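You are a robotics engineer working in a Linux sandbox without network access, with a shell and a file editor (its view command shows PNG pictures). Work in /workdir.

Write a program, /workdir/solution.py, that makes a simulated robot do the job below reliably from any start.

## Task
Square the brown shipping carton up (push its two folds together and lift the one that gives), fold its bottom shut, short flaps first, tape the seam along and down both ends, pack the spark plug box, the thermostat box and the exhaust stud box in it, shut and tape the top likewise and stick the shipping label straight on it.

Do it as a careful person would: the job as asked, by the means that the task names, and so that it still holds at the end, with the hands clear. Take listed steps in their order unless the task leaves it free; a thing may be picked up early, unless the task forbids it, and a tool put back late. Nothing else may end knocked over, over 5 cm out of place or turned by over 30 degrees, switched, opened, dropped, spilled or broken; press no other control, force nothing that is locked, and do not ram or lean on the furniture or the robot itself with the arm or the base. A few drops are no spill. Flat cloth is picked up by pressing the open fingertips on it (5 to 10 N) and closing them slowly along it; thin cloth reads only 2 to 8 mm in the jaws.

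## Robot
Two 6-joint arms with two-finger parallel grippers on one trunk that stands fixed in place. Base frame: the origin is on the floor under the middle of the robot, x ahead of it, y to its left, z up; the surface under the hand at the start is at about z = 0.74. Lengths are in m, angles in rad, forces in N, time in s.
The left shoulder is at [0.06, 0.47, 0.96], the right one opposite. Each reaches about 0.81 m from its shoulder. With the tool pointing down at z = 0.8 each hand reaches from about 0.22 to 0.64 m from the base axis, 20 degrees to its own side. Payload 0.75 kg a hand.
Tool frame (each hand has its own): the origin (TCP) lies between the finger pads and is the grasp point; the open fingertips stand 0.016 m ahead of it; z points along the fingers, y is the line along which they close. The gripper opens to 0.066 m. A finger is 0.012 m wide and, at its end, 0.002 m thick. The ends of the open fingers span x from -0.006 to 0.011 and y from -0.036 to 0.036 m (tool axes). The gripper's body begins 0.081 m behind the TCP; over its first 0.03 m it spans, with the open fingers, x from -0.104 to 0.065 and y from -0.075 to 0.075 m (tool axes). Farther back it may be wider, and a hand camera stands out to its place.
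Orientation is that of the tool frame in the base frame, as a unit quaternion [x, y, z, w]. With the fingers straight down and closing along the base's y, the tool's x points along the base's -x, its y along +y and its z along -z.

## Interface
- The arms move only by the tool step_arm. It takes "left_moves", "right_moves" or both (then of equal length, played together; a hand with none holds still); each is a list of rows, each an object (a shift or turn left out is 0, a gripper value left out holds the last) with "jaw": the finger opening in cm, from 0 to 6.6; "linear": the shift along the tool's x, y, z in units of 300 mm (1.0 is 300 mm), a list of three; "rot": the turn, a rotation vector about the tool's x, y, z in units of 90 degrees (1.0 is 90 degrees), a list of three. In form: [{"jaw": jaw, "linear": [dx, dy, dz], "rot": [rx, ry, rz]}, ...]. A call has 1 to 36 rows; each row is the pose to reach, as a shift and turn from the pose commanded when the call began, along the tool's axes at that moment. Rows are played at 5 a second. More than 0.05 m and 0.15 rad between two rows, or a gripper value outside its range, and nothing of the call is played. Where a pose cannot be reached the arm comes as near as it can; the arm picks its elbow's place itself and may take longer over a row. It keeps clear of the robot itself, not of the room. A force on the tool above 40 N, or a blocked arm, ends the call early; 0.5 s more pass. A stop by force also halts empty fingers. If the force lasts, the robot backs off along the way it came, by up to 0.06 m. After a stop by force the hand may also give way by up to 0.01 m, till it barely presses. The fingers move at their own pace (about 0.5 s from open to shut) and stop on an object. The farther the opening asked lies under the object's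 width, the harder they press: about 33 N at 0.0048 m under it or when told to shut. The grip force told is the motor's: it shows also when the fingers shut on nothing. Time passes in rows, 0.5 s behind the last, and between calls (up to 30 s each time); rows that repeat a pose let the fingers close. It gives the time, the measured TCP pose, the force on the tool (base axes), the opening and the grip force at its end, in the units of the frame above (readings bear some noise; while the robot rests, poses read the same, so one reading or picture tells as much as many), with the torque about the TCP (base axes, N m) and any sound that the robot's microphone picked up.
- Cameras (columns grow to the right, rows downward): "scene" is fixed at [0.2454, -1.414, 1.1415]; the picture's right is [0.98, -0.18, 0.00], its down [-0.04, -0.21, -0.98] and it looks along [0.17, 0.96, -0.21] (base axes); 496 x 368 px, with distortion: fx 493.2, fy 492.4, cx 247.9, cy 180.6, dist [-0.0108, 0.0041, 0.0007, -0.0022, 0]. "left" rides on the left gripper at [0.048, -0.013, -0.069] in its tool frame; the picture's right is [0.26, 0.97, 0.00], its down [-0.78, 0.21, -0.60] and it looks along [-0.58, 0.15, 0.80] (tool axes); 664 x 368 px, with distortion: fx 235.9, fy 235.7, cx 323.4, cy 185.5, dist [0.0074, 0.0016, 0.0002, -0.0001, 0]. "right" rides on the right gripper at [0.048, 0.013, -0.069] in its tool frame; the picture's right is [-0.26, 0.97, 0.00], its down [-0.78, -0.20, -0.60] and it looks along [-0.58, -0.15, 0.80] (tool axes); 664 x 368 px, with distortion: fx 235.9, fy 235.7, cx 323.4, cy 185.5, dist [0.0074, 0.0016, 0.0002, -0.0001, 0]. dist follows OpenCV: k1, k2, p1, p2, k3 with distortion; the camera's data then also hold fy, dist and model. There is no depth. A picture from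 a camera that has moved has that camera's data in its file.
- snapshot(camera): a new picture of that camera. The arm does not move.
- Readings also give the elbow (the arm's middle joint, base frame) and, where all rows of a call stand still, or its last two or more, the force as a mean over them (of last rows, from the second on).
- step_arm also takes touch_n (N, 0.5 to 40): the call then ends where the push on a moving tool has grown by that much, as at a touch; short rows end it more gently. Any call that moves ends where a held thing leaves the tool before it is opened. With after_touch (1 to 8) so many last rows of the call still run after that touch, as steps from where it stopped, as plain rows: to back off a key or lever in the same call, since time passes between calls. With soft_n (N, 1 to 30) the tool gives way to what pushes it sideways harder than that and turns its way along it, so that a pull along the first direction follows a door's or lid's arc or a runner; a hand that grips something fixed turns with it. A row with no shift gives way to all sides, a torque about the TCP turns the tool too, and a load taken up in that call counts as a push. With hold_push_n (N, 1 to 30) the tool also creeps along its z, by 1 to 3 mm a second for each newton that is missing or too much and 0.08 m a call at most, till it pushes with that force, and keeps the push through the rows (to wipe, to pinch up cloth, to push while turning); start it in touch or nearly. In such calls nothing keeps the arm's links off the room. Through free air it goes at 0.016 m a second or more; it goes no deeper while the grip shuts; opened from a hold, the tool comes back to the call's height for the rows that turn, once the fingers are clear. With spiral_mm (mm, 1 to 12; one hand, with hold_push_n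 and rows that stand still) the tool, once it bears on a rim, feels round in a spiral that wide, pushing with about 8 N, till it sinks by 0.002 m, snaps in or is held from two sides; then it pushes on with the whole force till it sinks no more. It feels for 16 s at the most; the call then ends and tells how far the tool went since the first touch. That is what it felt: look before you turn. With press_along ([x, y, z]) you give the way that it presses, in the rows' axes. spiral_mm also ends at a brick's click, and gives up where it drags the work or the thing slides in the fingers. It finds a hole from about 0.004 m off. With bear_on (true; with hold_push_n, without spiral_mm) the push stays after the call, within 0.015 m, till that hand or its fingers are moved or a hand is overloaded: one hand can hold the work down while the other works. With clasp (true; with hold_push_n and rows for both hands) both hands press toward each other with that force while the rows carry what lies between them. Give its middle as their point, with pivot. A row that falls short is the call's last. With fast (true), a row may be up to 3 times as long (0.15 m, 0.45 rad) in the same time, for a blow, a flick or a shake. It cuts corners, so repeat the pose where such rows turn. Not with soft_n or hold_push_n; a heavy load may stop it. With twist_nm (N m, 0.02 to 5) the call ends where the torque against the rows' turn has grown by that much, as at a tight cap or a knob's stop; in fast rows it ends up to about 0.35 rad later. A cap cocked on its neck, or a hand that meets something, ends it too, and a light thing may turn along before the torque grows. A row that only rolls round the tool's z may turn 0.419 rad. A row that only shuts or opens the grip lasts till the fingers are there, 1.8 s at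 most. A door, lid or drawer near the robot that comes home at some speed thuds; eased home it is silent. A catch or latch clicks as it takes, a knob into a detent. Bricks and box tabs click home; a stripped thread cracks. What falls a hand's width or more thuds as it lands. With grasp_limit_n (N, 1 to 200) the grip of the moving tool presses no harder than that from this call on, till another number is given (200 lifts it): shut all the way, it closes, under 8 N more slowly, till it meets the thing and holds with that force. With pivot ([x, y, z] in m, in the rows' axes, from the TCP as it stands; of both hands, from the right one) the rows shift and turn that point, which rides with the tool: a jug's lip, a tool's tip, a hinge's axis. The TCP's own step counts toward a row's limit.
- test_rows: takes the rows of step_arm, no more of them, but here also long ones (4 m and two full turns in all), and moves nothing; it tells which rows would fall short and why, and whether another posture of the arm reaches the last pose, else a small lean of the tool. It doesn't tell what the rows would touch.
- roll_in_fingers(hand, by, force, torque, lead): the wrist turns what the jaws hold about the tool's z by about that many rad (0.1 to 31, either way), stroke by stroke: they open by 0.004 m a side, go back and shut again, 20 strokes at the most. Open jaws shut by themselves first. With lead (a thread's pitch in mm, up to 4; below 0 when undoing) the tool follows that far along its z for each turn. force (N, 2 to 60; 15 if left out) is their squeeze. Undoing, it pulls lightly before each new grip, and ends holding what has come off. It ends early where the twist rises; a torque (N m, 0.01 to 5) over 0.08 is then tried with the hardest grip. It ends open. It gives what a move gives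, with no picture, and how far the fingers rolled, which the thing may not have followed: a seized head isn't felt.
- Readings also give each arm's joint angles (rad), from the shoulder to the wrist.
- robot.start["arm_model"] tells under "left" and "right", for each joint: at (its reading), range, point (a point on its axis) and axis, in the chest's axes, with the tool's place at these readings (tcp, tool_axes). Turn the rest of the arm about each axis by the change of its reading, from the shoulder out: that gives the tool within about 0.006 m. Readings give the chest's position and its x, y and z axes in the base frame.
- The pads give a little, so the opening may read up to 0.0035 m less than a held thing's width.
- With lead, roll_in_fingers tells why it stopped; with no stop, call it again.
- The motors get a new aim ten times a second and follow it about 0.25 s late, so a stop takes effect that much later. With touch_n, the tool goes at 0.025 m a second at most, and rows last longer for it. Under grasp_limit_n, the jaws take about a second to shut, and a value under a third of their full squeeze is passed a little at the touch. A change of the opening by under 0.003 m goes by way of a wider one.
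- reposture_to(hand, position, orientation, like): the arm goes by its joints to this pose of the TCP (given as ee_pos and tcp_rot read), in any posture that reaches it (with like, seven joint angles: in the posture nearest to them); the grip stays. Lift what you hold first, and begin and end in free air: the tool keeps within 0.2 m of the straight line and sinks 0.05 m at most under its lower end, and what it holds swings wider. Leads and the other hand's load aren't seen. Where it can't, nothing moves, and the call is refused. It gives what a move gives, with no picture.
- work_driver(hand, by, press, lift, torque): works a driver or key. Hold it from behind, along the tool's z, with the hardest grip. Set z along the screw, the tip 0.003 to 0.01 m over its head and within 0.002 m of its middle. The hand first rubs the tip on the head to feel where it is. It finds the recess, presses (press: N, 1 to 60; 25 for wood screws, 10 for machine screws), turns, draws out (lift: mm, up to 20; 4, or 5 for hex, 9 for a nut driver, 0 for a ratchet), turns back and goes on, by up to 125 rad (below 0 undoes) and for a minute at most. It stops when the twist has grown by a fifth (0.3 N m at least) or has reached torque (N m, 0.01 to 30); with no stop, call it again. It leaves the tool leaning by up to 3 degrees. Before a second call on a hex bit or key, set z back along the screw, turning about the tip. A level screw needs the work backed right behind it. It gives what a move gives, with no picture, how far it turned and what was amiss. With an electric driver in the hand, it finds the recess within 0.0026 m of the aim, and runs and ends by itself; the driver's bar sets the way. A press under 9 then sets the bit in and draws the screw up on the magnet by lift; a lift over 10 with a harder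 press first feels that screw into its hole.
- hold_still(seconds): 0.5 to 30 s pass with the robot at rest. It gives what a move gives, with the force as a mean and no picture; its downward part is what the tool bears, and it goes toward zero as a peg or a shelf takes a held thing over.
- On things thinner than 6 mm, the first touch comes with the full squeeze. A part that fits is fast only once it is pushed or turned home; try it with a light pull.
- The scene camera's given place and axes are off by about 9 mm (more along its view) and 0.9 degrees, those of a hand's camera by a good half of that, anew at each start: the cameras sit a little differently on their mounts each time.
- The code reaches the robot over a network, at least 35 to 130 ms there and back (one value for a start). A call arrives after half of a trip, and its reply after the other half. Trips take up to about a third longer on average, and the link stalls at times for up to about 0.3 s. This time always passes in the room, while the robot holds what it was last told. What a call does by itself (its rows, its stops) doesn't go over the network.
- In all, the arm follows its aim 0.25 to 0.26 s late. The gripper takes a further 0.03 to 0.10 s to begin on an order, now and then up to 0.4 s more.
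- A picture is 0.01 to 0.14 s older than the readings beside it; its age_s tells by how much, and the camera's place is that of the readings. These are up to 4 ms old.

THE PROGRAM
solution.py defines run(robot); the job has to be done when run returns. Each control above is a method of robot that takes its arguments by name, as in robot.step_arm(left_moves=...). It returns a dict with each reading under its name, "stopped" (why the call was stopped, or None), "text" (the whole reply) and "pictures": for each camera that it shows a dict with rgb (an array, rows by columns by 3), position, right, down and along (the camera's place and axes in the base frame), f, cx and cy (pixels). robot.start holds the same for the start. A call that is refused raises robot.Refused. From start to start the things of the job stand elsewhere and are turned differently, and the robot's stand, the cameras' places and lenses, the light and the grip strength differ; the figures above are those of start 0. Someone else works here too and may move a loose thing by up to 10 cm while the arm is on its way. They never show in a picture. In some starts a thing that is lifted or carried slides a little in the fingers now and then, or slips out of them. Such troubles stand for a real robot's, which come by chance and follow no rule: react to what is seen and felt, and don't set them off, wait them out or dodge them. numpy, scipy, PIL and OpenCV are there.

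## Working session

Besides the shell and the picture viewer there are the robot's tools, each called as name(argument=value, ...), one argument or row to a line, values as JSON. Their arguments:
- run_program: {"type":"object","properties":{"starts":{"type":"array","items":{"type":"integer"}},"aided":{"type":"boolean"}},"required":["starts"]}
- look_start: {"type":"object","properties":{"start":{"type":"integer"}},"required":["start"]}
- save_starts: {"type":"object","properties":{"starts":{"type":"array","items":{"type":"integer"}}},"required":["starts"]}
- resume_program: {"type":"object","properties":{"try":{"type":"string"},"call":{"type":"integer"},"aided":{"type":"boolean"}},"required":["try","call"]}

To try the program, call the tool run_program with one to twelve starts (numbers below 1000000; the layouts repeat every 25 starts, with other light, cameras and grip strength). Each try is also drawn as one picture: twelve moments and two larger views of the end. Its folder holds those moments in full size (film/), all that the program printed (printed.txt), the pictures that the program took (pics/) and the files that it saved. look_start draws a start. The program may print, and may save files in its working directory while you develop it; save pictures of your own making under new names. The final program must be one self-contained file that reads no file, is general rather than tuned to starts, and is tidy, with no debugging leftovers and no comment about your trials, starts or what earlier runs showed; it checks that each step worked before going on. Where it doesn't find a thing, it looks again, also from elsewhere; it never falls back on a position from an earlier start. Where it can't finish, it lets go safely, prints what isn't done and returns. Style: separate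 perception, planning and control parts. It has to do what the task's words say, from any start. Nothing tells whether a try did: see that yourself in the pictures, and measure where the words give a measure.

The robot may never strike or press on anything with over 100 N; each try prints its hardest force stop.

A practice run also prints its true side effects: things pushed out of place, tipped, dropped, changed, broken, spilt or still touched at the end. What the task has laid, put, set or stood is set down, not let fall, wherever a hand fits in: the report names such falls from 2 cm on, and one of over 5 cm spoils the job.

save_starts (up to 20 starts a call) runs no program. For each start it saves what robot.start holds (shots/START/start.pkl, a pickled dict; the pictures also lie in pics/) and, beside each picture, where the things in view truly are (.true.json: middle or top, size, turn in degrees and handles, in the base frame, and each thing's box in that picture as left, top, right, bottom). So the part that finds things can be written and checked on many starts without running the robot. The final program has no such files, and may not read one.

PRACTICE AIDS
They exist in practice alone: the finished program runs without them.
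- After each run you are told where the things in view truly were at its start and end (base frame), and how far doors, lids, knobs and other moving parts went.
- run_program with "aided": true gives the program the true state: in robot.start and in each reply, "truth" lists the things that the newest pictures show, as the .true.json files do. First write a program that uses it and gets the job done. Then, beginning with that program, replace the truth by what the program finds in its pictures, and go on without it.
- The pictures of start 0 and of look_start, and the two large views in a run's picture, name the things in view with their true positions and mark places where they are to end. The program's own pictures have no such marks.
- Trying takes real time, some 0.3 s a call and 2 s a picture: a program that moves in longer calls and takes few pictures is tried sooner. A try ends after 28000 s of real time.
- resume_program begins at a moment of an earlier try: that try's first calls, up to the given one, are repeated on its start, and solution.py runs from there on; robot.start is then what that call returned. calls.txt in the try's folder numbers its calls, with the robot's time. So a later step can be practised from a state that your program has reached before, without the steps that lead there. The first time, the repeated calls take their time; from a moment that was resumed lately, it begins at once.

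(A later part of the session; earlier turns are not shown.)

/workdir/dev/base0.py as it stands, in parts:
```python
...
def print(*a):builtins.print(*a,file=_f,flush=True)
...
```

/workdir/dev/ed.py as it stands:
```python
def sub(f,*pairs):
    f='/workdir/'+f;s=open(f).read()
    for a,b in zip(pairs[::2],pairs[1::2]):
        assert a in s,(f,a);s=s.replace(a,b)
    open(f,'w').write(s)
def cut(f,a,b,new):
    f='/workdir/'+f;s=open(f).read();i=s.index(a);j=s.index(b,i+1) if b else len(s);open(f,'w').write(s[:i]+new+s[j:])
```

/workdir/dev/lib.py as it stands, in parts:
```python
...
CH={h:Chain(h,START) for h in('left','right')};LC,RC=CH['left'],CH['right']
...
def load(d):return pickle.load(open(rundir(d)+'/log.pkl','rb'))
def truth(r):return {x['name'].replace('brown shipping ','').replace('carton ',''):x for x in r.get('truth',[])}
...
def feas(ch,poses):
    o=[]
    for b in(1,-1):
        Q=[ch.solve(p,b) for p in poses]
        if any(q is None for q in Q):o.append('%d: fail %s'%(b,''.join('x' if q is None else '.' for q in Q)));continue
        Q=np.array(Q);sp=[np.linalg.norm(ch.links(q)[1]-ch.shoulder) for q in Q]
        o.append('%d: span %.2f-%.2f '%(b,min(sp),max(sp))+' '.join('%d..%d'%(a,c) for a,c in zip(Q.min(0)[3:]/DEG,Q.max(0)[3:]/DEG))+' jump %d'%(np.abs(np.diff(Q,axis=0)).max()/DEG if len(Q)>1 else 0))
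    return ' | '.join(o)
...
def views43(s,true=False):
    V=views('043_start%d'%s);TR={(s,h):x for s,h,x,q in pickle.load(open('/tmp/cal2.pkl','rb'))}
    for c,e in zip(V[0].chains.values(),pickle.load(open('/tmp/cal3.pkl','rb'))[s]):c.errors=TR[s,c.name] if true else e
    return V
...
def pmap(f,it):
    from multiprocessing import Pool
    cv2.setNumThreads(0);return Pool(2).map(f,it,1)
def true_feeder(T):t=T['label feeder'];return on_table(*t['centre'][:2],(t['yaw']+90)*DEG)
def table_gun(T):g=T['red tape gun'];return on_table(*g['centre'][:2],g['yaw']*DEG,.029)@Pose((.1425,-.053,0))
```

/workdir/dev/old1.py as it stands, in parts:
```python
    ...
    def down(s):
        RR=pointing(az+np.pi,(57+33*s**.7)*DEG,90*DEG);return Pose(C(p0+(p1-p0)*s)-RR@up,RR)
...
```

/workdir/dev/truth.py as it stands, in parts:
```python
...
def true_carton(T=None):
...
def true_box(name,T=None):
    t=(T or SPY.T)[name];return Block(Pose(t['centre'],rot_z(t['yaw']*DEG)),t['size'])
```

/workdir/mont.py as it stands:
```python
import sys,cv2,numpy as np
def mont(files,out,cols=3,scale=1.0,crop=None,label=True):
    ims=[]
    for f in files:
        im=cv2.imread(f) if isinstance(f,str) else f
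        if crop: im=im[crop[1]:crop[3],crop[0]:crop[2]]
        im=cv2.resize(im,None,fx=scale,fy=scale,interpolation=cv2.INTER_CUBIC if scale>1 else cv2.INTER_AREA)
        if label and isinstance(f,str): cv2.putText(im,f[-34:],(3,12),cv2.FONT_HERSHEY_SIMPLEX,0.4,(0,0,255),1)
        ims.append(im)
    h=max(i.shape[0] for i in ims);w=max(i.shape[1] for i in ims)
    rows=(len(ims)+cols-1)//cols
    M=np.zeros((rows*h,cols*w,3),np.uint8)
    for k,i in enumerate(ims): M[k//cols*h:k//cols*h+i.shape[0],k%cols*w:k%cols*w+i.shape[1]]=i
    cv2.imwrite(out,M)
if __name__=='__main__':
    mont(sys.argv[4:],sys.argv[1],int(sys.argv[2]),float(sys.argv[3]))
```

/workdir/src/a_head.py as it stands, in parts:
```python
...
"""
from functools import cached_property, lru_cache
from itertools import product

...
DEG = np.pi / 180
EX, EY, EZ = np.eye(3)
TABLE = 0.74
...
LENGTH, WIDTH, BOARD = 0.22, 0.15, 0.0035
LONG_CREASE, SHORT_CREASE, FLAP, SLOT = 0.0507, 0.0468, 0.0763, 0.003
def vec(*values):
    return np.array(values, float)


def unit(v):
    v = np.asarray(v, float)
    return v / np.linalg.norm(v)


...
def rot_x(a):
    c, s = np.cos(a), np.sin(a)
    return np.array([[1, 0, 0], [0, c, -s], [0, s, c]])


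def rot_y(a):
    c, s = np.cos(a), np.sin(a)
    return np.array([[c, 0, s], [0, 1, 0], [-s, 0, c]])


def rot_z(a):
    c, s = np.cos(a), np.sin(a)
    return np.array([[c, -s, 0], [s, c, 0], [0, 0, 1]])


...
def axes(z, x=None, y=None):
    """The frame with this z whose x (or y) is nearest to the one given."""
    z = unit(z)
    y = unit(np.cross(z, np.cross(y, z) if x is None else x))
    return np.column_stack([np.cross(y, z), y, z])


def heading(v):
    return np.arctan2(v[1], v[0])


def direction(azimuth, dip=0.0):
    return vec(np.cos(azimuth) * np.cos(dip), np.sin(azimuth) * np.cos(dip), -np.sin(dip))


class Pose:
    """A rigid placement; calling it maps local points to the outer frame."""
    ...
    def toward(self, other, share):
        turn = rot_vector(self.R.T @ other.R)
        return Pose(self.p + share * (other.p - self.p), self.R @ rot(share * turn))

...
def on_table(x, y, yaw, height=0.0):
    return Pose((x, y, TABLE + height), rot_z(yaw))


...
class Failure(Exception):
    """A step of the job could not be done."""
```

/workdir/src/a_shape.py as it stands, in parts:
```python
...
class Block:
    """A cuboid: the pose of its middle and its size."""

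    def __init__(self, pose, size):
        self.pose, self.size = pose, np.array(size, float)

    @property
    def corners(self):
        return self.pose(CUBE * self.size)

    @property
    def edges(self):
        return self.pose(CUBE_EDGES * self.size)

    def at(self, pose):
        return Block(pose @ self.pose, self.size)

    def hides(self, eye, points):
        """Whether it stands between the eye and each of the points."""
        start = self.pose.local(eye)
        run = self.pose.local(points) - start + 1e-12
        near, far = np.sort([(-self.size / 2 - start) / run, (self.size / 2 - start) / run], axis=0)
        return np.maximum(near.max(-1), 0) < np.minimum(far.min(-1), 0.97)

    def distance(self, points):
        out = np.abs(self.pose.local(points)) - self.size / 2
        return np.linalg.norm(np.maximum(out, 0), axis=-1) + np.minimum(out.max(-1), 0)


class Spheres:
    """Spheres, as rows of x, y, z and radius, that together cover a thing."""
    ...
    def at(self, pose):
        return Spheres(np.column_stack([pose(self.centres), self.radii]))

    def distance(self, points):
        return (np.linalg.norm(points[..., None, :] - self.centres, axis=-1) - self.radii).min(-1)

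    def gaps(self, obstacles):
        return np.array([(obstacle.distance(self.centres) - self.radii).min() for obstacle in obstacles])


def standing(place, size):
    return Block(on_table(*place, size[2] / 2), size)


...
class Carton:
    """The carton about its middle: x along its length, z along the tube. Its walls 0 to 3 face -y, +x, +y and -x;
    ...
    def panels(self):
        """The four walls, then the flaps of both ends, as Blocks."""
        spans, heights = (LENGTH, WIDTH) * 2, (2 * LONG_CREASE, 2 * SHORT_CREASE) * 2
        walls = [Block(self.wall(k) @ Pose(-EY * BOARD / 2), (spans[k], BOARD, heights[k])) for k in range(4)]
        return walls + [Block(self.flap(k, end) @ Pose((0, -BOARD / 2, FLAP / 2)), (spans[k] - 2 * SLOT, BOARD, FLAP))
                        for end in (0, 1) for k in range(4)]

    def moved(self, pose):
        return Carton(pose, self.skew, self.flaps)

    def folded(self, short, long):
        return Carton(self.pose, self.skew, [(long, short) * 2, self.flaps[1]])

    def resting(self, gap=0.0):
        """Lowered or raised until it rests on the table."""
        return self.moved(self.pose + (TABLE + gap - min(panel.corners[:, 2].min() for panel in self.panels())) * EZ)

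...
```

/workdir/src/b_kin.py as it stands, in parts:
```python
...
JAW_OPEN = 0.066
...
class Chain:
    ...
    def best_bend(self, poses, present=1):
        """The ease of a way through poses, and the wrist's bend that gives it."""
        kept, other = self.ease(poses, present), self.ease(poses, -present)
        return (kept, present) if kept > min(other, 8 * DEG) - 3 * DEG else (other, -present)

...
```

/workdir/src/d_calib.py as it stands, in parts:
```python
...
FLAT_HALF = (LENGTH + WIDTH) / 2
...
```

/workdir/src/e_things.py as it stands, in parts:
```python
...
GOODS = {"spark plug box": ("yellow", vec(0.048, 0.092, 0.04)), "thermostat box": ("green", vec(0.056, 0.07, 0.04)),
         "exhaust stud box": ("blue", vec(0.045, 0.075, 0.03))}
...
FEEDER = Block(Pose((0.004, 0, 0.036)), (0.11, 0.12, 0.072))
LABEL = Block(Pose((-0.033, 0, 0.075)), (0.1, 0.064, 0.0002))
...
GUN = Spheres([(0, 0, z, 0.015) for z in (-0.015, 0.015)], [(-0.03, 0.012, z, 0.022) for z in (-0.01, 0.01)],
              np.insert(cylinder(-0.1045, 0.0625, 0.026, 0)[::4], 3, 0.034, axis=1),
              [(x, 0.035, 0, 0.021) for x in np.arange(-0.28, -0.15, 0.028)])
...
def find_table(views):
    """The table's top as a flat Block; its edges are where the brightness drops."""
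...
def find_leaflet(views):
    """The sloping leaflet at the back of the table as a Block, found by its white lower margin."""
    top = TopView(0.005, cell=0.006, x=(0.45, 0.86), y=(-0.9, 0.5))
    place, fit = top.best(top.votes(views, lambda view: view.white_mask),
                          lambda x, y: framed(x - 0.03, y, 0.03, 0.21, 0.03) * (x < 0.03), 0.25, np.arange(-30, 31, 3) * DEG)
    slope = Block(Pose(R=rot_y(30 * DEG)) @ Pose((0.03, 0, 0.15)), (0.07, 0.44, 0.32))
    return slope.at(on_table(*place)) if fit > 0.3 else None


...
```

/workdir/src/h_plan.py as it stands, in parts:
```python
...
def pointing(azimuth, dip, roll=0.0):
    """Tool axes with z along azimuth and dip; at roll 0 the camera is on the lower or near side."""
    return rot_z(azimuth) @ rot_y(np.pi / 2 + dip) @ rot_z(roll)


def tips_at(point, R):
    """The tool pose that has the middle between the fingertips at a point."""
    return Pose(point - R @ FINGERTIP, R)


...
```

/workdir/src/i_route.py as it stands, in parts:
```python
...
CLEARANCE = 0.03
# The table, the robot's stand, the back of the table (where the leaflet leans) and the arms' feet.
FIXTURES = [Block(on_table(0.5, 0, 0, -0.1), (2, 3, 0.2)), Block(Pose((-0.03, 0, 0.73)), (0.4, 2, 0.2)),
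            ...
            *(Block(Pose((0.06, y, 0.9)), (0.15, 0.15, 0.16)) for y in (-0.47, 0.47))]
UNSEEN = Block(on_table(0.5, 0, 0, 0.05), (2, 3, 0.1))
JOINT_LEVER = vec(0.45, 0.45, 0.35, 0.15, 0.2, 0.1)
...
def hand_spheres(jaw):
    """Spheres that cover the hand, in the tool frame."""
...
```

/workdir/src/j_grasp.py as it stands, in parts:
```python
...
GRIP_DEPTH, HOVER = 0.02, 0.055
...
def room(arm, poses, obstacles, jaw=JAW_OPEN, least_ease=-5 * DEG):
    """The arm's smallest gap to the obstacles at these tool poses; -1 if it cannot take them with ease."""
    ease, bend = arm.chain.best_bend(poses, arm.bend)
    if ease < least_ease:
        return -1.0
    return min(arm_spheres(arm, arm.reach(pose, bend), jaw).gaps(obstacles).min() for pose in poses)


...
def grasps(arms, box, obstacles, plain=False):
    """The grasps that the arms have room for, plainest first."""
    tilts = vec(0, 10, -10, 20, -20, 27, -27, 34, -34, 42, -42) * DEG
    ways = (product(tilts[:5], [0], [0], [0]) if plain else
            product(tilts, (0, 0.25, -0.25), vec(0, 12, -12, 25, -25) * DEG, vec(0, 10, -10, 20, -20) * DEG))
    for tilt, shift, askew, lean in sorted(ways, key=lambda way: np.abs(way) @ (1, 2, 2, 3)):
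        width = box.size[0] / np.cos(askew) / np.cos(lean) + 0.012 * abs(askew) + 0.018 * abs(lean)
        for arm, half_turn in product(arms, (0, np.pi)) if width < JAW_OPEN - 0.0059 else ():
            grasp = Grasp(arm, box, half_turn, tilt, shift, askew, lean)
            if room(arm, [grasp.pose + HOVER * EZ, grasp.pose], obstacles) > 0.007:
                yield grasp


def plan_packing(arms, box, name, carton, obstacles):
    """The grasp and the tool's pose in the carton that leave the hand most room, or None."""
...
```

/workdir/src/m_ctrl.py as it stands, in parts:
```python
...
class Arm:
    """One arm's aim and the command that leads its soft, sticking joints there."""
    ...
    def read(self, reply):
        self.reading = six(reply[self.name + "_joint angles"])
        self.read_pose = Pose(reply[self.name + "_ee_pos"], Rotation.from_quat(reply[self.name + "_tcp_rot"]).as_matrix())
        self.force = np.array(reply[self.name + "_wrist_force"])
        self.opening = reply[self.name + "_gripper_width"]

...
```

```bash
cd /workdir && python3 - <<'E'
exec(open('dev/ed.py').read())
sub('src/e_things.py','x=(0.45, 0.86)','x=(0.45, 0.8)')
cut('src/i_route.py','# The table, the robot','UNSEEN','''TABLE_TOP = Block(on_table(0.5, 0, 0, -0.1), (2, 3, 0.2))
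ROBOT_STAND = [Block(Pose((-0.03, 0, 0.73)), (0.4, 2, 0.2)),
               *(Block(Pose((0.06, y, 0.9)), (0.15, 0.15, 0.16)) for y in (-0.47, 0.47))]
''')
sub('src/i_route.py','UNSEEN = Block(on_table(0.5, 0, 0, 0.05), (2, 3, 0.1))','''# Where things may be before the table has been looked at.
UNSEEN = [Block(on_table(0.5, 0, 0, 0.05), (2, 3, 0.1)), Block(on_table(0.85, 0, 0, 0.15), (0.4, 3, 0.3))]''')
sub('src/j_grasp.py','-34, 42, -42)','-34, 42, -42, 50, -50)')
sub('src/a_shape.py','''    def hides(''','''    @property
    def spheres(self):
        """Spheres that roughly fill it."""
        radius = np.clip(self.size.min() / 2, 0.002, 0.01)
        steps = [np.linspace(-1, 1, int(np.ceil(side / 0.035)) + (side > 0.01)) * max(0, side / 2 - radius) for side in self.size]
        return Spheres([(*point, radius) for point in product(*steps)]).at(self.pose)

    def hides(''')
E
cat > src/k_moves.py <<'E'


# =============================================================================
# Planning: manoeuvres
# =============================================================================

SHUT = 0.002


def between(x, xs, *columns):
    """Each column's value at x."""
    return [np.interp(x, xs, column) for column in columns]


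class Manoeuvre:
    """The plan of one step. ways holds each working arm's key poses and jaws its opening; cartons lists the
    shapes that the carton takes meanwhile."""
    ways, jaws, cartons = {}, {}, ()

    @cached_property
    def postures(self):
        """For each arm, its ease and the wrist's bend."""
        return {arm: arm.chain.best_bend(way) for arm, way in self.ways.items()}

    @cached_property
    def volume(self):
        """The room that hands and carton take."""
        hands = [hand_spheres(self.jaws[arm]).at(pose).rows for arm, way in self.ways.items() for pose in way]
        rows = np.vstack(hands + [panel.spheres.rows for carton in self.cartons for panel in carton.panels()])
        return Spheres(rows)

    def merit(self, fixtures, at_least=-1.0):
        """1 or more if it is within easy reach and well clear of the fixtures; below 0 it is cramped."""
        ease = min(ease for ease, _ in self.postures.values()) / (10 * DEG)
        return ease if ease <= at_least else min(ease, (self.volume.gaps(fixtures).min() - 0.008) / 0.015)


class Sliding(Manoeuvre):
    """Two fingertips push the flat carton along one of its axes."""
    RUN_UP = 0.025

    def __init__(self, arm, flat, shift, dip, roll):
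        along = unit(shift)
        edge = -along * (FLAT_HALF, LONG_CREASE + FLAP, 0) + 0.003 * EZ
        R = pointing(heading(along), dip, roll)
        start, end = flat @ tips_at(edge - self.RUN_UP * along, R), flat @ tips_at(edge + shift - 0.005 * along, R)
        self.ways = {arm: [start + 0.05 * EZ, start, end, end + flat.R @ (0.04 * EZ - 0.025 * along)]}
        self.jaws = {arm: JAW_OPEN}
        self.cartons = [lying_carton(flat @ Pose(shift), 2 * DEG)]


def lying_carton(flat, skew):
    """The carton opened to this angle from where it lay flat."""
    return Carton(flat @ Pose((WIDTH / 2 * (np.cos(skew) - 1), 0, BOARD + WIDTH / 2 * np.sin(skew)), rot_x(np.pi / 2)), skew)


class Squaring(Manoeuvre):
    """The left fingers stop the flat carton's low fold. One right finger pushes the raised fold against them and
    lifts it; then the other bears on the top and bends the carton past square, so that it stays open."""
    SPAN = 0.055
    LIFTING_TIP, BEARING_TIP, STOPPING_TIP = vec(0.004, -SPAN / 2, 0.016), vec(0.004, SPAN / 2 + 0.001, 0.016), vec(-0.001, 0, 0.016)

    def __init__(self, arms, flat):
        self.flat = flat
        left, right = arms
        self.ways = {left: [self.stop(0.012, 0.06), self.stop(0.012, 0.004), self.stop(0.002, 0.006, 94 * DEG)],
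                     right: [self.push(0.014, 0.07), self.push(0, 0.008), *(self.lift(a * DEG) for a in (20, 45, 75, 94)),
                             *(self.bend(stage) for stage in range(6))]}
        self.ways[left].append(self.ways[left][-1] @ Pose(-0.1 * EZ))
        self.jaws = {left: 0.06, right: self.SPAN}
        self.cartons = [lying_carton(flat, angle * DEG) for angle in (2, 90, 130)]

    def stop(self, gap, height, opened=0.0):
        R = pointing(0, np.interp(opened / DEG, (6, 45, 100), (67, 47, 41)) * DEG)
        return self.flat @ Pose(vec(-FLAT_HALF - gap, 0, height) - R @ self.STOPPING_TIP, R)

    def right_hand(self, point, dip, tip):
        R = pointing(np.pi, dip, np.pi / 2)
        return self.flat @ Pose(point - R @ tip, R)

    def push(self, gap, height):
        return self.right_hand(vec(FLAT_HALF + gap, 0, height), 69 * DEG, self.LIFTING_TIP)

    @staticmethod
    def fold(opened):
        return vec(FLAT_HALF - WIDTH + WIDTH * np.cos(opened), 0, BOARD + WIDTH * np.sin(opened))

    def lift(self, opened, squeeze=0.025, lean=0.0):
        x, z, dip = between(opened / DEG, (6, 30, 60, 90), (-squeeze, -0.008, -0.003, 0),
                            (-0.001, -0.003, -0.006, -0.006), (69, 63, 55, 55))
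        return self.right_hand(self.fold(opened) + (x, 0, z), dip * DEG + lean, self.LIFTING_TIP)

    def bend(self, stage):
        opened, shift, press, dip = between(stage, range(6), (94, 110, 130, 110, 90, 70), (0, 0, 0.02, 0.02, 0.02, 0.02),
                                            (0.015, 0.015, 0.008, 0.004, 0.002, 0), (92, 100, 100, 100, 92, 92))
        return self.right_hand(self.fold(opened * DEG) + (shift - self.SPAN, 0, BOARD - press), dip * DEG, self.BEARING_TIP)


class Standing(Manoeuvre):
    """The right hand pinches the lying carton's upper flap and stands the carton on end."""

    def __init__(self, arms, carton, station):
        self.carton, self.goal = carton, station
        hold = self.hold(0)
        back = hold - 0.06 * hold.R[:, 2]
        self.ways = {arms[1]: [back + 0.05 * EZ, back - 0.005 * EZ, *(self.hold(share) for share in (0, 0.3, 0.6, 1))]}
        self.jaws = {arms[1]: 0.04}
        self.cartons = [self.carton_at(share) for share in (0.3, 0.6, 1)]

    def carton_at(self, share):
        return self.carton.moved(self.carton.pose.toward(self.goal, share)).resting(0.012 * min(1, 2 * share))

    def hold(self, share):
        flap = self.carton_at(share).flap(2, 0, -12 * DEG * max(0, 1 - 4 * share))
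        return flap @ tips_at(vec(-0.02, -BOARD / 2, FLAP - 0.03), axes(direction(0, 42 * DEG), x=EX))


class ShortFolding(Manoeuvre):
    """Each hand pushes the short flap on its side far enough in that it stays; this also squares the carton."""
    OVERBEND = 158 * DEG

    def __init__(self, arms, carton):
        self.carton = carton
        self.ways = {arm: [self.push(arm, 0, 0.035) + 0.04 * EZ, self.push(arm, 0, 0.012), self.push(arm, np.pi / 2),
                           self.push(arm, self.OVERBEND)] for arm in arms}
        self.jaws, self.cartons = dict.fromkeys(arms, SHUT), [carton]

    def push(self, arm, angle, gap=0.0):
        squared = (np.pi / 2 - self.carton.skew) * np.clip(angle / (70 * DEG), 0, 1)
        carton = Carton(self.carton.pose @ Pose(R=rot_z(-squared / 4)), self.carton.skew + squared)
        out, dip = between(angle / DEG, (0, 45, 90, 130, 150), (0.055, 0.055, 0.04, 0.036, 0.034), (45, 57, 70, 85, 85))
        k = end_wall(arm)
        R = pointing(heading(carton.wall(k).R[:, 1]), dip * DEG, -arm.chain.side * np.pi / 2)
        return tips_at(carton.flap(k, 0, angle)((0, -BOARD - 0.002 - gap, out)), R)


def end_wall(arm):
    return 3 if arm.name == "left" else 1


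def long_wall(arm):
    return 2 if arm.name == "left" else 0


class LongFolding(Manoeuvre):
    """The left hand folds the far long flap down and the right hand the near one."""

    def __init__(self, arms, carton):
        self.carton = carton
        self.start = min(-16 * DEG, carton.flaps[0, ::2].min() - 8 * DEG)
        self.ways = {arm: [self.push(arm, self.start) + 0.06 * EZ, *(self.push(arm, a) for a in (self.start, 0, 100 * DEG))]
                     for arm in arms}
        self.jaws, self.cartons = dict(zip(arms, (SHUT, JAW_OPEN))), [carton]

    def push(self, arm, angle):
        out, turn = between(angle / DEG, (-60, -45, 0, 70), (0.09, 0.075, 0.058, 0.058), (22, 22, 22, 10))
        yaw = self.carton.pose.yaw
        R = pointing(yaw - turn * DEG, 40 * DEG, -np.pi / 2) if arm.name == "left" else pointing(yaw + np.pi / 2, 60 * DEG)
        return tips_at(self.carton.flap(long_wall(arm), 0, angle)((0, -BOARD - 0.005, out)), R)


class Splaying(Manoeuvre):
    """Both hands bend the long flaps outward, to make room for the hand that packs."""
    OVERBEND, REST = -100 * DEG, -52 * DEG

    def __init__(self, arms, carton):
        self.carton = carton
        self.ways = {arm: [self.push(arm, 0, 0.025) + 0.05 * EZ, self.push(arm, 0, 0.025), self.push(arm, self.OVERBEND)]
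                     for arm in arms}
        self.jaws, self.cartons = dict.fromkeys(arms, SHUT), [carton.folded(0, self.OVERBEND)]

    def push(self, arm, angle, gap=0.0):
        R = pointing(self.carton.pose.yaw + np.pi * (arm.name == "right"), 55 * DEG)
        return tips_at(self.carton.flap(long_wall(arm), 0, angle)((0, 0.002 + gap, 0.06)), R)


class Clasping(Manoeuvre):
    """Both hands press their open fingertips on the carton's ends and take it through some poses."""

    def __init__(self, arms, carton, poses, tilts, rolls, height):
        self.carton, self.poses, self.tilts, self.height = carton, poses, vec(*tilts) * DEG, height
        self.rolls, self.last = dict(zip(arms, vec(*rolls) * DEG)), len(poses) - 1
        self.ways = {arm: [self.clasp(arm, 0, 0.05) + 0.04 * EZ, *(self.clasp(arm, stage) for stage in range(len(poses))),
                           self.clasp(arm, self.last, 0.03)] for arm in arms}
        self.jaws, self.cartons = dict.fromkeys(arms, 0.06), [carton.moved(pose) for pose in poses]

    def clasp(self, arm, stage, gap=0.0):
        k = min(int(stage), self.last - 1)
        wall = self.carton.moved(self.poses[k].toward(self.poses[k + 1], stage - k)).wall(end_wall(arm))
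        tilt = np.interp(stage, range(len(self.tilts)), self.tilts)
        R = wall.R @ axes(EY, x=-EZ) @ rot_z(self.rolls[arm]) @ rot_y(tilt)
        return tips_at(wall((0, -BOARD - gap - 0.004 * abs(np.sin(tilt)), self.height)), R)


def carrying(arms, carton, station):
    goal = Pose((*station.p[:2], carton.pose.p[2] + 0.003), station.R)
    return Clasping(arms, carton, [carton.pose, goal], (35, 35), (-10, 20), -0.005)


def turning_over(arms, carton, station):
    aloft = on_table(min(station.p[0], 0.38), -0.06, -np.pi / 2, 0.2)
    poses = [carton.pose, *(aloft @ Pose(R=rot_x(-angle * DEG)) for angle in (0, 60, 120, 180)),
             *(station @ Pose(height * EZ, rot_x(np.pi)) for height in (0.09, 0.052))]
    return Clasping(arms, carton, poses, (30, 25, 8, -8, -25, -35, -35), (-20, 20), -0.015)


class Taping(Manoeuvre):
    """The right hand rolls the gun up the carton's right end, along the seam and down the left end, and leans it
    back onto its blade. The left hand holds the flaps down ahead of the roller, then steadies the carton's edge.
    The roller's stations give its place along the carton and above its top, in mm, and the gun's lean in degrees."""
    GRIP = tips_at(vec(-0.172, 0.035, -0.023), pointing(0, 57 * DEG))
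    READY, START = (160, -45, 16), (133, -60, 16)
    UP_AND_OVER = [(100, -50, 13), (100, -3, 13), (105, 12, 15), (100, 18, 15), (90, 14, 15), (85, -5, 15), (10, -6, 15)]
    ALONG = [(-40, -6, 28), (-90, -6, 50)]
    OVER_THE_EDGE = [(-115, -6, 57), (-126, 0, 60), (-116, -6, 63), (-106, -12, 65)]
    CUT = [(-106, -46, 58), (-106, -50, 50), (-106, -53, 42)]
    AWAY = [(-160, -50, 42), (-160, 40, 28)]

    def __init__(self, arms, carton, grip=GRIP):
        self.top, self.grip = carton.top, grip
        left, right = arms
        stations = [self.READY, self.START, *self.UP_AND_OVER[1::2], *self.ALONG, (-106, -45, 66), *self.AWAY]
        self.ways = {left: [self.hold_flaps(0.075), self.hold_flaps(0)], right: [self.roller(*s) for s in stations]}
        self.jaws, self.cartons = {left: JAW_OPEN, right: 0.022}, [carton]

    def roller(self, x, z, lean):
        return self.top @ Pose(vec(x, 0, z) / 1000, axes(-EY, x=-EZ) @ rot_z(lean * DEG)) @ self.grip

    def hold_flaps(self, height):
        R = pointing(0, 42 * DEG)
        return self.top @ Pose(vec(-0.06, 0, height) - R @ vec(0.011, 0, 0.016), R)

    def steady(self, height):
        return self.top @ tips_at(vec(-0.07, 0.062, height), pointing(-45 * DEG, 30 * DEG, np.pi))


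class Peeling(Manoeuvre):
    """A hand pinches the label's free end from above and below and draws it off the feeder."""

    def __init__(self, arm, label, askew, roll):
        self.arm, self.askew, self.roll = arm, askew, roll
        R = pointing(askew, 14 * DEG, roll)
        self.hold = tips_at(-0.035 * EX, R)
        way = [self.hold - 0.045 * direction(askew, 10 * DEG)] + [self.hold + vec(x, 0, z) for x, z in (
            (0, 0), (-0.01, 0.003), (-0.04, 0.01), (-0.085, 0.02), (-0.105, 0.05))]
        self.ways, self.jaws = {arm: [label @ pose for pose in way]}, {arm: 0.03}


class Labelling(Manoeuvre):
    """One hand lays the label on a top flap, free end first; the other presses that end on and wipes it down."""

    def __init__(self, peeling, wiper, carton, flap, turn, dip, roll):
        self.peeling, self.wiper, self.wiping = peeling, wiper, pointing(np.pi, dip, roll)
        self.choice = flap, turn, dip, roll
        self.spot = carton.top @ Pose(0.039 * flap * EY, rot_z(turn))
        self.ways = {peeling.arm: [self.lay(-0.022, 0.085), self.lay(-0.035, 0.008), self.lay(-0.13, 0.04)],
                     wiper: [self.wipe(0.11, 0.08), self.wipe(0.035, 0), self.wipe(-0.044, 0)]}
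        self.jaws = {peeling.arm: 0.0, wiper: 0.045}

    def lay(self, x, height):
        return self.spot @ tips_at(vec(x, 0, height), pointing(self.peeling.askew, 21 * DEG, self.peeling.roll))

    def wipe(self, x, height):
        return self.spot @ tips_at(vec(x, 0, height + 0.003), self.wiping)
E
cat > src/l_layout.py <<'E'


# =============================================================================
# Planning: where on the table to work
# =============================================================================

SPRUNG_BACK = 72 * DEG


def choose(options, fixtures, what):
    """Of options, each a cost and a function that yields manoeuvres, the manoeuvres with the best merit less cost."""
    best, chosen = -2.0, None
    for cost, make in sorted(options, key=lambda option: option[0]):
        merit, manoeuvres = 1.0, []
        for manoeuvre in make() if merit - cost > best else ():
            manoeuvres.append(manoeuvre)
            merit = min(merit, manoeuvre.merit(fixtures, best + cost))
            if merit - cost <= best:
                break
        if merit - cost > best:
            best, chosen = merit - cost, manoeuvres
    if not chosen:
        raise Failure(f"there is no room or reach for {what}")
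    return chosen


def upright_carton(station, on_flaps):
    return Carton(station, flaps=[[0] * 4, [0 if on_flaps else np.pi / 2] * 4]).resting()


def stations(table, ideal, xs, ys, yaws):
    """Places where the carton stands wholly on the table, each with a cost for being off the ideal."""
    for place in product(xs, ys, vec(*yaws) * DEG):
        if table.distance(Block(on_table(*place), (LENGTH + 0.025, WIDTH + 0.025, 0)).corners).max() < 1e-6:
            yield np.linalg.norm((place - ideal) * (4, 4, 1.2)), on_table(*place)


def plan_taping_station(arms, table, fixtures):
    def work(station):
        for on_flaps in (False, True):
            carton = upright_carton(station, on_flaps).folded(np.pi / 2, np.pi / 2)
            yield Taping(arms, carton)
            yield carrying(arms, carton, station)
    places = stations(table, vec(0.36, -0.17, -59 * DEG), np.arange(0.3, 0.47, 0.02), (-0.2, -0.185, -0.17, -0.155, -0.14), (-51, -55, -59, -63, -68, -74))
    manoeuvres = choose([(cost, partial(work, station)) for cost, station in places], fixtures, "taping")
    return station_of(manoeuvres[0].cartons[0]), manoeuvres


def plan_folding_station(arms, table, fixtures, taping_station):
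    def work(station):
        low, tall = upright_carton(station, False), upright_carton(station, True)
        yield LongFolding(arms, low.folded(np.pi / 2, Splaying.REST))
        yield Splaying(arms, low)
        yield ShortFolding(arms, low)
        yield ShortFolding(arms, Carton(tall.pose, SPRUNG_BACK))
        yield LongFolding(arms, tall.folded(np.pi / 2, 0))
        yield carrying(arms, low.folded(np.pi / 2, 0), taping_station)
        yield turning_over(arms, upright_carton(taping_station, True).folded(np.pi / 2, np.pi / 2), station)
    places = stations(table, vec(0.36, 0, -75 * DEG), np.arange(0.3, 0.45, 0.015), np.arange(-0.1, 0.05, 0.02), (-91, -83, -75, -67, -59))
    manoeuvres = choose([(cost, partial(work, station)) for cost, station in places], fixtures, "folding")
    return station_of(manoeuvres[0].carton), manoeuvres


def station_of(carton):
    return on_table(*carton.pose.p[:2], carton.pose.yaw)


def plan_squaring(arms, table, fixtures, flat, station):
    """The Slidings, if any, that bring the flat carton to a good place, then the Squaring and the Standing there."""
    @lru_cache(None)
    def sliding(start, shift):
        ways = [Sliding(arm, flat @ Pose(start), vec(*shift), dip * DEG, roll)
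                for dip in (67, 90, 110, 125) for roll in (0, np.pi) for arm in arms]
        return max(ways, key=lambda way: min(way.merit(fixtures), 0.9))

    def work(*shifts):
        goal = flat @ Pose(np.sum([(0, 0, 0), *shifts], 0))
        yield Squaring(arms, goal)
        yield Standing(arms, lying_carton(goal @ Pose(0.025 * EX), SPRUNG_BACK), station)
        yield from map(sliding, [(0, 0, 0), *shifts], shifts)
    options = []
    for x, y in product(np.arange(-10, 3) * 0.02, np.arange(-8, 8) * 0.02):
        shifts = [shift for shift in ((x, 0, 0), (0, y, 0)) if any(shift)]
        lower_wall = Block(flat @ Pose((x - WIDTH / 2, y, 0)), (LENGTH, 0.16, 0))
        if table.distance(lower_wall.corners).max() < 1e-6:
            cost = 0.3 * bool(shifts) + 0.15 * len(shifts) + 1.5 * np.hypot(x, y)
            options += [(cost, partial(work, *order)) for order in {tuple(shifts), tuple(shifts[::-1])}]
    manoeuvres = choose(options, fixtures, "squaring the carton")
    return manoeuvres[2:] + manoeuvres[:2]


def plan_labelling(arms, fixtures, label, carton):
    """A Peeling and the Labelling that follows from it."""
    def work(peeling, *choice):
        yield peeling
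        yield Labelling(peeling, arms[peeling.arm is arms[0]], carton, *choice)
    peelings = [Peeling(arm, label, askew * DEG, roll * np.pi / 2)
                for arm in arms for askew in (0, 12, -12, 25, -25, 38, -38) for roll in (1, -1)]
    peelings = [peeling for peeling in peelings if peeling.volume.gaps(carton.panels()).min() > 0.015]
    options = [(1.5 * abs(peeling.askew) + 0.01 * abs(dip - 60) + 0.05 * roll, partial(work, peeling, flap, turn, dip * DEG, roll))
               for peeling in peelings for flap in (1, -1) for turn in (0, np.pi) for dip in (60, 45, 80) for roll in (0, np.pi)]
    return choose(options, fixtures, "labelling")


def parking_places(box, table, reserved, others):
    """Places for a box, clear of the reserved Spheres and of other things; those far from the work come first."""
    places = []
    for x, y, yaw in product(np.arange(0.22, 0.62, 0.015), np.arange(-0.1, 0.52, 0.015), np.arange(0, 180, 30) * DEG):
        if table.distance(vec(x, y, TABLE)) > 0 or reserved.distance(vec(x, y, TABLE + 0.02)) < 0.03:
            continue
        place = standing((x, y, yaw), box.size)
        if table.distance(Block(on_table(x, y, yaw), (box.size + 0.02) * (1, 1, 0)).corners).max() < 1e-6:
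            spare = reserved.gaps([place])[0]
            apart = min(min(other.distance(place.edges).min(), place.distance(other.edges).min()) for other in others)
            if spare > 0.015 and apart > 0.014:
                places.append((2 * min(spare, 0.04) + min(apart, 0.035) + 0.25 * y - 0.1 * x, place))
    return [place for _, place in sorted(places, key=lambda entry: -entry[0])]


def plan_parking(arms, name, world, reserved, carton):
    """A grasp and a place for a box that is in the way or cannot be packed from where it is, or None.
    Where no hand can bring it straight to a good place, the right hand brings it nearer to the left."""
    box = world.goods[name]
    obstacles = world.obstacles(box)
    others = [other for other in world.fixtures + list(world.goods.values()) if isinstance(other, Block) and other is not box]
    for arm in arms:
        holds = list(islice(grasps([arm], box, obstacles), 4))
        final = arm is arms[0]
        keep_clear = reserved if final else Spheres(*(panel.spheres.rows for panel in world.carton.panels()))
        for place in parking_places(box, world.table, keep_clear, others) if holds else ():
            for grasp, half_turn in product(holds, (0, np.pi)):
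                goal = Block(place.pose @ Pose(R=rot_z(half_turn)), box.size)
                pose = goal.pose @ grasp.hold
                if room(arm, [pose + HOVER * EZ, pose], obstacles) > 0.007:
                    if (plan_packing(arms[:1], goal, name, carton, others + [TABLE_TOP] + carton.panels()) if final
                            else any(grasps(arms[:1], goal, obstacles, plain=True))):
                        return grasp, goal
                    break
    return None


def plan_clearing(arms, world, manoeuvres, station):
    """The next box to move, as its name, grasp and new place, or None when all are well placed."""
    carton = upright_carton(station, False).folded(0, Splaying.REST)
    rows = np.vstack([manoeuvre.volume.rows for manoeuvre in manoeuvres])
    reserved, misplaced = Spheres(rows[rows[:, 2] - rows[:, 3] < TABLE + 0.075]), []
    spare = {name: reserved.gaps([box])[0] for name, box in world.goods.items()}
    for name, box in world.goods.items():
        plan = spare[name] > 0.006 and plan_packing(arms[:1], box, name, carton, world.obstacles(box, carton))
        if plan:
            reserved = Spheres(reserved.rows, hand_spheres(JAW_OPEN).at(plan[0].pose).rows)
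        else:
            misplaced.append(name)
    for name in sorted(misplaced, key=lambda name: np.linalg.norm(world.goods[name].pose.p - arms[0].chain.shoulder)):
        plan = plan_parking(arms, name, world, reserved, carton)
        if plan:
            return name, *plan
    if misplaced:
        raise Failure(f"there is no way to put the {misplaced[0]} aside")
    return None
E
cat > src/f_world.py <<'E'


class World:
    """What is known of the things on the table. Things that a hand holds, or that are packed, are not listed."""

    def __init__(self):
        self.table = self.leaflet = self.feeder = self.gun = self.carton = None
        self.goods = {}

    @property
    def fixtures(self):
        """The things that are to stay where they are."""
        things = [self.leaflet, self.feeder and FEEDER.at(self.feeder), self.gun and GUN.at(self.gun)]
        return ROBOT_STAND + [thing for thing in things if thing]

    def obstacles(self, but=None, carton=None):
        if not self.carton:
            return ROBOT_STAND + UNSEEN
        things = [TABLE_TOP, LABEL.at(self.feeder), *self.fixtures, *(carton or self.carton).panels(), *self.goods.values()]
        return [thing for thing in things if thing is not but]
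E
sed -i 's/import cached_property, lru_cache/import cached_property, lru_cache, partial/; s/from itertools import product/from itertools import islice, product/' src/a_head.py
cat >> dev/lib.py <<'E'
import json
def start_truth(s):
    T={}
    for f in glob.glob('/workdir/shots/%d/pics/*.true.json'%s):
        j=json.load(open(f));j=j if isinstance(j,list) else next(v for v in j.values() if isinstance(v,list))
        T.update(truth({'truth':j}))
    return T
E
python3 - <<'E'
exec(open('/workdir/dev/lib.py').read())
for s in range(25):
    T=start_truth(s);print(s,[n for n in list(GOODS)+['label feeder','red tape gun','carton'] if n not in T],[k for k in T if 'leaf' in k or 'guide' in k or 'card' in k],end='; ')
E
ls dev/*.pkl dev/*.json *.pkl *.json *.txt 2>/dev/null; cat dev/t12.py | head -20
```

```text
0 ['red tape gun'] []; 1 ['red tape gun'] []; 2 ['red tape gun'] []; 3 ['label feeder', 'red tape gun', 'carton'] []; 4 ['red tape gun'] []; 5 ['label feeder', 'red tape gun'] []; 6 [] []; 7 ['red tape gun'] []; 8 ['label feeder', 'red tape gun'] []; 9 ['label feeder', 'red tape gun', 'carton'] []; 10 [] []; 11 ['label feeder', 'red tape gun'] []; 12 ['red tape gun'] []; 13 ['label feeder', 'red tape gun'] []; 14 ['label feeder', 'red tape gun'] []; 15 ['red tape gun'] []; 16 ['red tape gun'] []; 17 ['red tape gun'] []; 18 ['label feeder', 'red tape gun'] []; 19 ['label feeder', 'red tape gun'] []; 20 ['red tape gun'] ['leaflet']; 21 ['red tape gun'] []; 22 ['red tape gun', 'carton'] []; 23 ['red tape gun', 'carton'] []; 24 ['label feeder'] []; exec(open('/workdir/dev/lib.py').read())
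src=open('/workdir/dev/exp.py').read();exec(src[:src.index('def TK')])
L,R=[Arm(n,START) for n in('left','right')];R.load=GUN.at(GRIP.inverse());R.jaw=.022;L.jaw=.002
PATH=[(.04,-.006,10),(0,-.006,15),(-.04,-.006,25),(-.09,-.006,42),(-.112,-.004,48),(-.124,0,49),(-.112,-.02,52),(-.112,-.06,52),(-.112,-.06,38),(-.112,-.06,28),(-.15,-.06,28)]
for x,y,yaw in product((.36,.40),(-.16,-.18),(-62,-69,-76)):
    S=on_table(x,y,yaw*DEG,.108);row=[]
    for h in(0,.074):
        S1=S+h*EZ
        G=[S1@Pose((a,0,z),axes(-EY,-EZ)@rot_z(l*DEG))@GRIP for a,z,l in PATH];e=RC.ease(G,-1)
        if e<-9:row.append('x');continue
        O=[arm_spheres(R,RC.solve(g,-1)) for g in G];best=(-1,)
        for xs,az,dip,roll in product((-.09,-.06,-.03),(-20,-30,-40,-50),(25,35,45),(-90,-135,180)):
            P=S1@tips_at(vec(xs,.062,0),pointing(az*DEG,dip*DEG,roll*DEG));el,b=LC.best_bend([P])
            if el>0:best=max(best,(round(arm_spheres(L,LC.solve(P,b)).gaps(O).min(),3),xs,az,dip,roll,round(el/DEG)))
        row.append((round(e/DEG),*map(float,best)))
    print(x,y,yaw,*row)
```

```bash
cd /workdir && mkdir -p worlds && cat > dev/w1.py <<'E'
exec(open('/workdir/dev/lib.py').read())
def job(s):
    V=views43(s,True);T=V[-1].T;W=World();W.table=find_table(V);W.leaflet=find_leaflet(V);W.feeder=true_feeder(T);W.gun=table_gun(T);W.goods={n:true_box(n,T) for n in GOODS}
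    best=max(V,key=lambda v:sum(1 for x in v.T.values() if x['n']==v.n and 'now' in x));K=true_carton(best.T);W.flat=on_table(*K.pose.p[:2],K.pose.yaw);W.carton=lying_carton(W.flat,2*DEG)
    pickle.dump(W,open('/workdir/worlds/%d.pkl'%s,'wb'));return W.leaflet and W.leaflet.pose((-.03,0,-.15))[:2].round(2)
print(*pmap(job,range(12)))
E
cat > dev/w2.py <<'E'
exec(open('/workdir/dev/lib.py').read())
def pl(P):return '(%.2f %.2f %d)'%(*P.p[:2],round(P.yaw/DEG))
def job(s):
    W=pickle.load(open('/workdir/worlds/%d.pkl'%s,'rb'));arms=[Arm(n,START) for n in CH];F=W.fixtures;o='%d '%s;t0=time.time()
    me=lambda M:','.join('%.1f'%min(1,m.merit(F)) for m in M).replace('1.0','1')
    try:
        B,mb=plan_taping_station(arms,W.table,F);o+='B'+pl(B)+me(mb)
        A,ma=plan_folding_station(arms,W.table,F,B);o+=' A'+pl(A)+me(ma)
        ms=plan_squaring(arms,W.table,F,W.flat,A);o+=' flat'+pl(W.flat)+'>'+pl(ms[-2].flat)+me(ms)
        ml=plan_labelling(arms,[f for f in F if f is not F[-2]],LABEL.at(W.feeder).pose,upright_carton(B,False).folded(np.pi/2,np.pi/2));o+=' label %s %d '%(ml[0].arm.name[0],round(ml[0].askew/DEG))+me(ml)+' %.0fs'%(time.time()-t0)
        for k in range(7 if os.environ.get('PARK') else 0):
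            p=plan_clearing(arms,W,mb+ma+ms,A)
            if not p:break
            o+='\n    '*(k==0)+' %s %s t%d %s'%(p[0][:2],p[1].arm.name[0],round(p[1].tilt/DEG),pl(p[2].pose));W.goods[p[0]]=p[2]
    except Failure as e:o+=' FAIL %s'%e
    return o+' %.0fs'%(time.time()-t0)
print(*pmap(job,list(map(int,sys.argv[1:])) or sorted(int(f[:-4]) for f in os.listdir('/workdir/worlds'))),sep='\n')
E
export OMP_NUM_THREADS=1; python3 dev/w1.py; PARK=1 timeout 500 python3 dev/w2.py
```

```text
[ 0.67 -0.38] [0.8  0.26] [ 0.67 -0.22] [ 0.8  -0.67] [ 0.66 -0.25] [0.8 0.2] [ 0.67 -0.43] [ 0.6  -0.31] [0.8 0.2] [ 0.7  -0.25] [0.8 0.1] [0.8  0.26]
0 B(0.38 -0.17 -63)0.3,0.8,0.7,0.2 A(0.36 0.02 -75)0.7,0.7,1,1,1,0.8,1 flat(0.45 -0.28 -76)>(0.45 -0.24 -76)1,0.8,0.6 FAIL there is no room or reach for labelling 2s
1 B(0.36 -0.20 -68)0.6,0.9,0.4,0.4 A(0.36 0.02 -75)0.7,0.7,1,1,1,0.9,1 FAIL there is no room or reach for squaring the carton 2s
2 B(0.38 -0.17 -63)0.3,0.8,0.7,0.2 A(0.36 0.02 -75)0.7,0.7,1,1,1,0.8,1 FAIL there is no room or reach for squaring the carton 2s
3 B(0.42 -0.18 -68)0.2,0.8,-0.3,0.9 A(0.42 0.00 -67)-0.6,1,0.5,0.2,-0.3,0.1,0.2 FAIL there is no room or reach for squaring the carton 1s
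4 B(0.36 -0.20 -68)0.6,0.9,0.4,0.4 A(0.36 0.02 -75)0.7,0.7,1,1,1,0.9,1 flat(0.48 -0.25 -87)>(0.44 -0.23 -87)0.7,-0.0,0.2,0.0 label l -12 0.8,1 3s
     ex l t0 (0.37 0.38 90) th r t42 (0.26 0.20 0) 7s
5 B(0.36 -0.20 -68)0.6,0.9,0.4,0.4 A(0.36 0.02 -75)0.7,0.7,1,1,1,0.9,1 flat(0.40 -0.20 -70)>(0.46 -0.18 -70)1,0.6,0.6 label l -25 0.8,1 2s
     th l t0 (0.37 0.38 0) sp l t0 (0.50 0.40 -90) 6s
6 B(0.36 -0.20 -68)0.6,0.9,0.4,0.4 A(0.36 0.02 -75)0.7,0.6,1,1,1,0.9,1 FAIL there is no room or reach for squaring the carton 2s
7 B(0.36 -0.20 -68)0.6,0.9,0.4,0.4 A(0.36 0.02 -75)0.7,0.7,1,1,1,0.9,1 flat(0.39 -0.21 -87)>(0.45 -0.23 -87)0.5,0.4,0.0,0.3 label l -12 0.8,1 3s
     th l t0 (0.37 0.38 0) sp l t0 (0.50 0.40 -90) ex r t-42 (0.26 0.20 0) 10s
8 B(0.38 -0.17 -63)0.3,0.8,0.7,0.2 A(0.36 0.02 -75)0.7,0.7,1,1,1,0.8,1 FAIL there is no room or reach for squaring the carton 3s
9 B(0.38 -0.17 -63)0.3,0.6,0.7,0.2 A(0.36 0.02 -75)0.7,0.7,1,1,1,0.6,1 FAIL there is no room or reach for squaring the carton 2s
10 B(0.36 -0.20 -68)0.6,0.9,0.4,0.4 A(0.36 0.02 -75)0.7,0.7,1,1,1,0.9,1 FAIL there is no room or reach for squaring the carton 3s
11 B(0.36 -0.20 -68)0.6,0.9,0.4,0.4 A(0.36 0.02 -75)0.7,0.7,1,1,1,0.9,1 FAIL there is no room or reach for squaring the carton 2s
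```

```bash
cd /workdir && cat > dev/w3.py <<'E'
exec(open('/workdir/dev/lib.py').read())
arms=L,R=[Arm(n,START) for n in CH];A=on_table(.36,.02,-75*DEG)
f=lambda e:'  x' if e<-9 else '%3d'%(e/DEG)
for yaw in(-60,-75,-90,-105,-120,-130):
    for x in(.30,.38,.46):
        o=''
        for y in(-.08,-.14,-.2,-.26):
            C=on_table(x,y,yaw*DEG);S=Squaring(arms,C);T=Standing(arms,lying_carton(C@Pose(.025*EX),SPRUNG_BACK),A)
            o+=' |'+f(S.postures[L][0])+f(S.postures[R][0])+f(T.postures[R][0])+' g%3d'%(T.volume.gaps(ROBOT_STAND).min()*1e3)
        print(yaw,x,o)
C=on_table(.4,-.18,-105*DEG);S=Squaring(arms,C);T=Standing(arms,lying_carton(C@Pose(.025*EX),SPRUNG_BACK),A)
for M in(S,T):
    for a,w in M.ways.items():print(feas(a.chain,w))
E
python3 dev/w3.py
```

```text
-60 0.3  |  x 13  3 g  3 |  x 32  1 g  3 |  2 35  3 g -2 |  7 36  6 g -2
-60 0.38  |  x -1  6 g 39 |  x 19  6 g 39 |  x 25  6 g 39 |  x 26  6 g 39
-60 0.46  |  x  x  6 g 75 |  x  0  6 g 75 |  x 12  6 g 75 |  x 13  6 g 75
-75 0.3  |  x  5  x g -7 |  x 25  x g-67 |  x 29  x g-77 |  x 32  x g-62
-75 0.38  |  8-14  3 g 11 |  5 11  2 g  2 |  3 28  1 g  2 |  x 33  5 g  2
-75 0.46  | 13  x  6 g 83 | 11-13  6 g 82 | 13  9  6 g 82 |  0 23  6 g 82
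-90 0.3  | 10  0  x g  1 | 13 17  x g -4 | 12 20  x g-64 | 14 24  x g-90
-90 0.38  | 22  x  x g  6 | 19  3  x g -4 | 15 22  x g-64 |  5 30  x g-65
-90 0.46  | 15  x  x g 45 | 12  x  x g 23 |  1  0  4 g 14 |  x 16  3 g 14
-105 0.3  | 21 -5  x g  1 | 18  7  x g  1 | 13 11  x g-12 |  3 14  x g-72
-105 0.38  | 14  x  x g  4 |  9 -2  x g  4 |  1 16  x g  0 |  x 20  x g-45
-105 0.46  |  3  x  x g 22 |  x  x  x g 22 |  x-10  x g 14 |  x  8  x g-33
-120 0.3  | 11  x  x g  1 |  6  x  x g  1 |  x  3  x g  1 |  x  3  x g -8
-120 0.38  |  x  x  x g  3 |  x -6  x g  3 |  x  6  x g  3 |  x 11  x g -8
-120 0.46  |  x  x  x g 16 |  x  x  x g 16 |  x-18  x g 16 |  x  2  x g 16
-130 0.3  |  1  x  x g  1 |  x  x  x g  1 |  x  x  x g  1 |  x  x  x g  1
-130 0.38  |  x  x  x g  3 |  x -7  x g  3 |  x  0  x g  3 |  x  5  x g  3
-130 0.46  |  x  x  x g 17 |  x  x  x g 17 |  x-23  x g 17 |  x  0  x g 17
1: span 0.51-0.56 23..61 52..62 -109..-71 jump 36 | -1: span 0.51-0.56 -156..-118 -62..-52 70..108 jump 36
1: span 0.29-0.55 -5..48 25..85 -16..62 jump 43 | -1: fail x.xxx.xxxxxx
1: span 0.15-0.55 -144..48 21..81 -101..97 jump 187 | -1: span 0.15-0.55 -143..54 -81..-21 -94..98 jump 178
```

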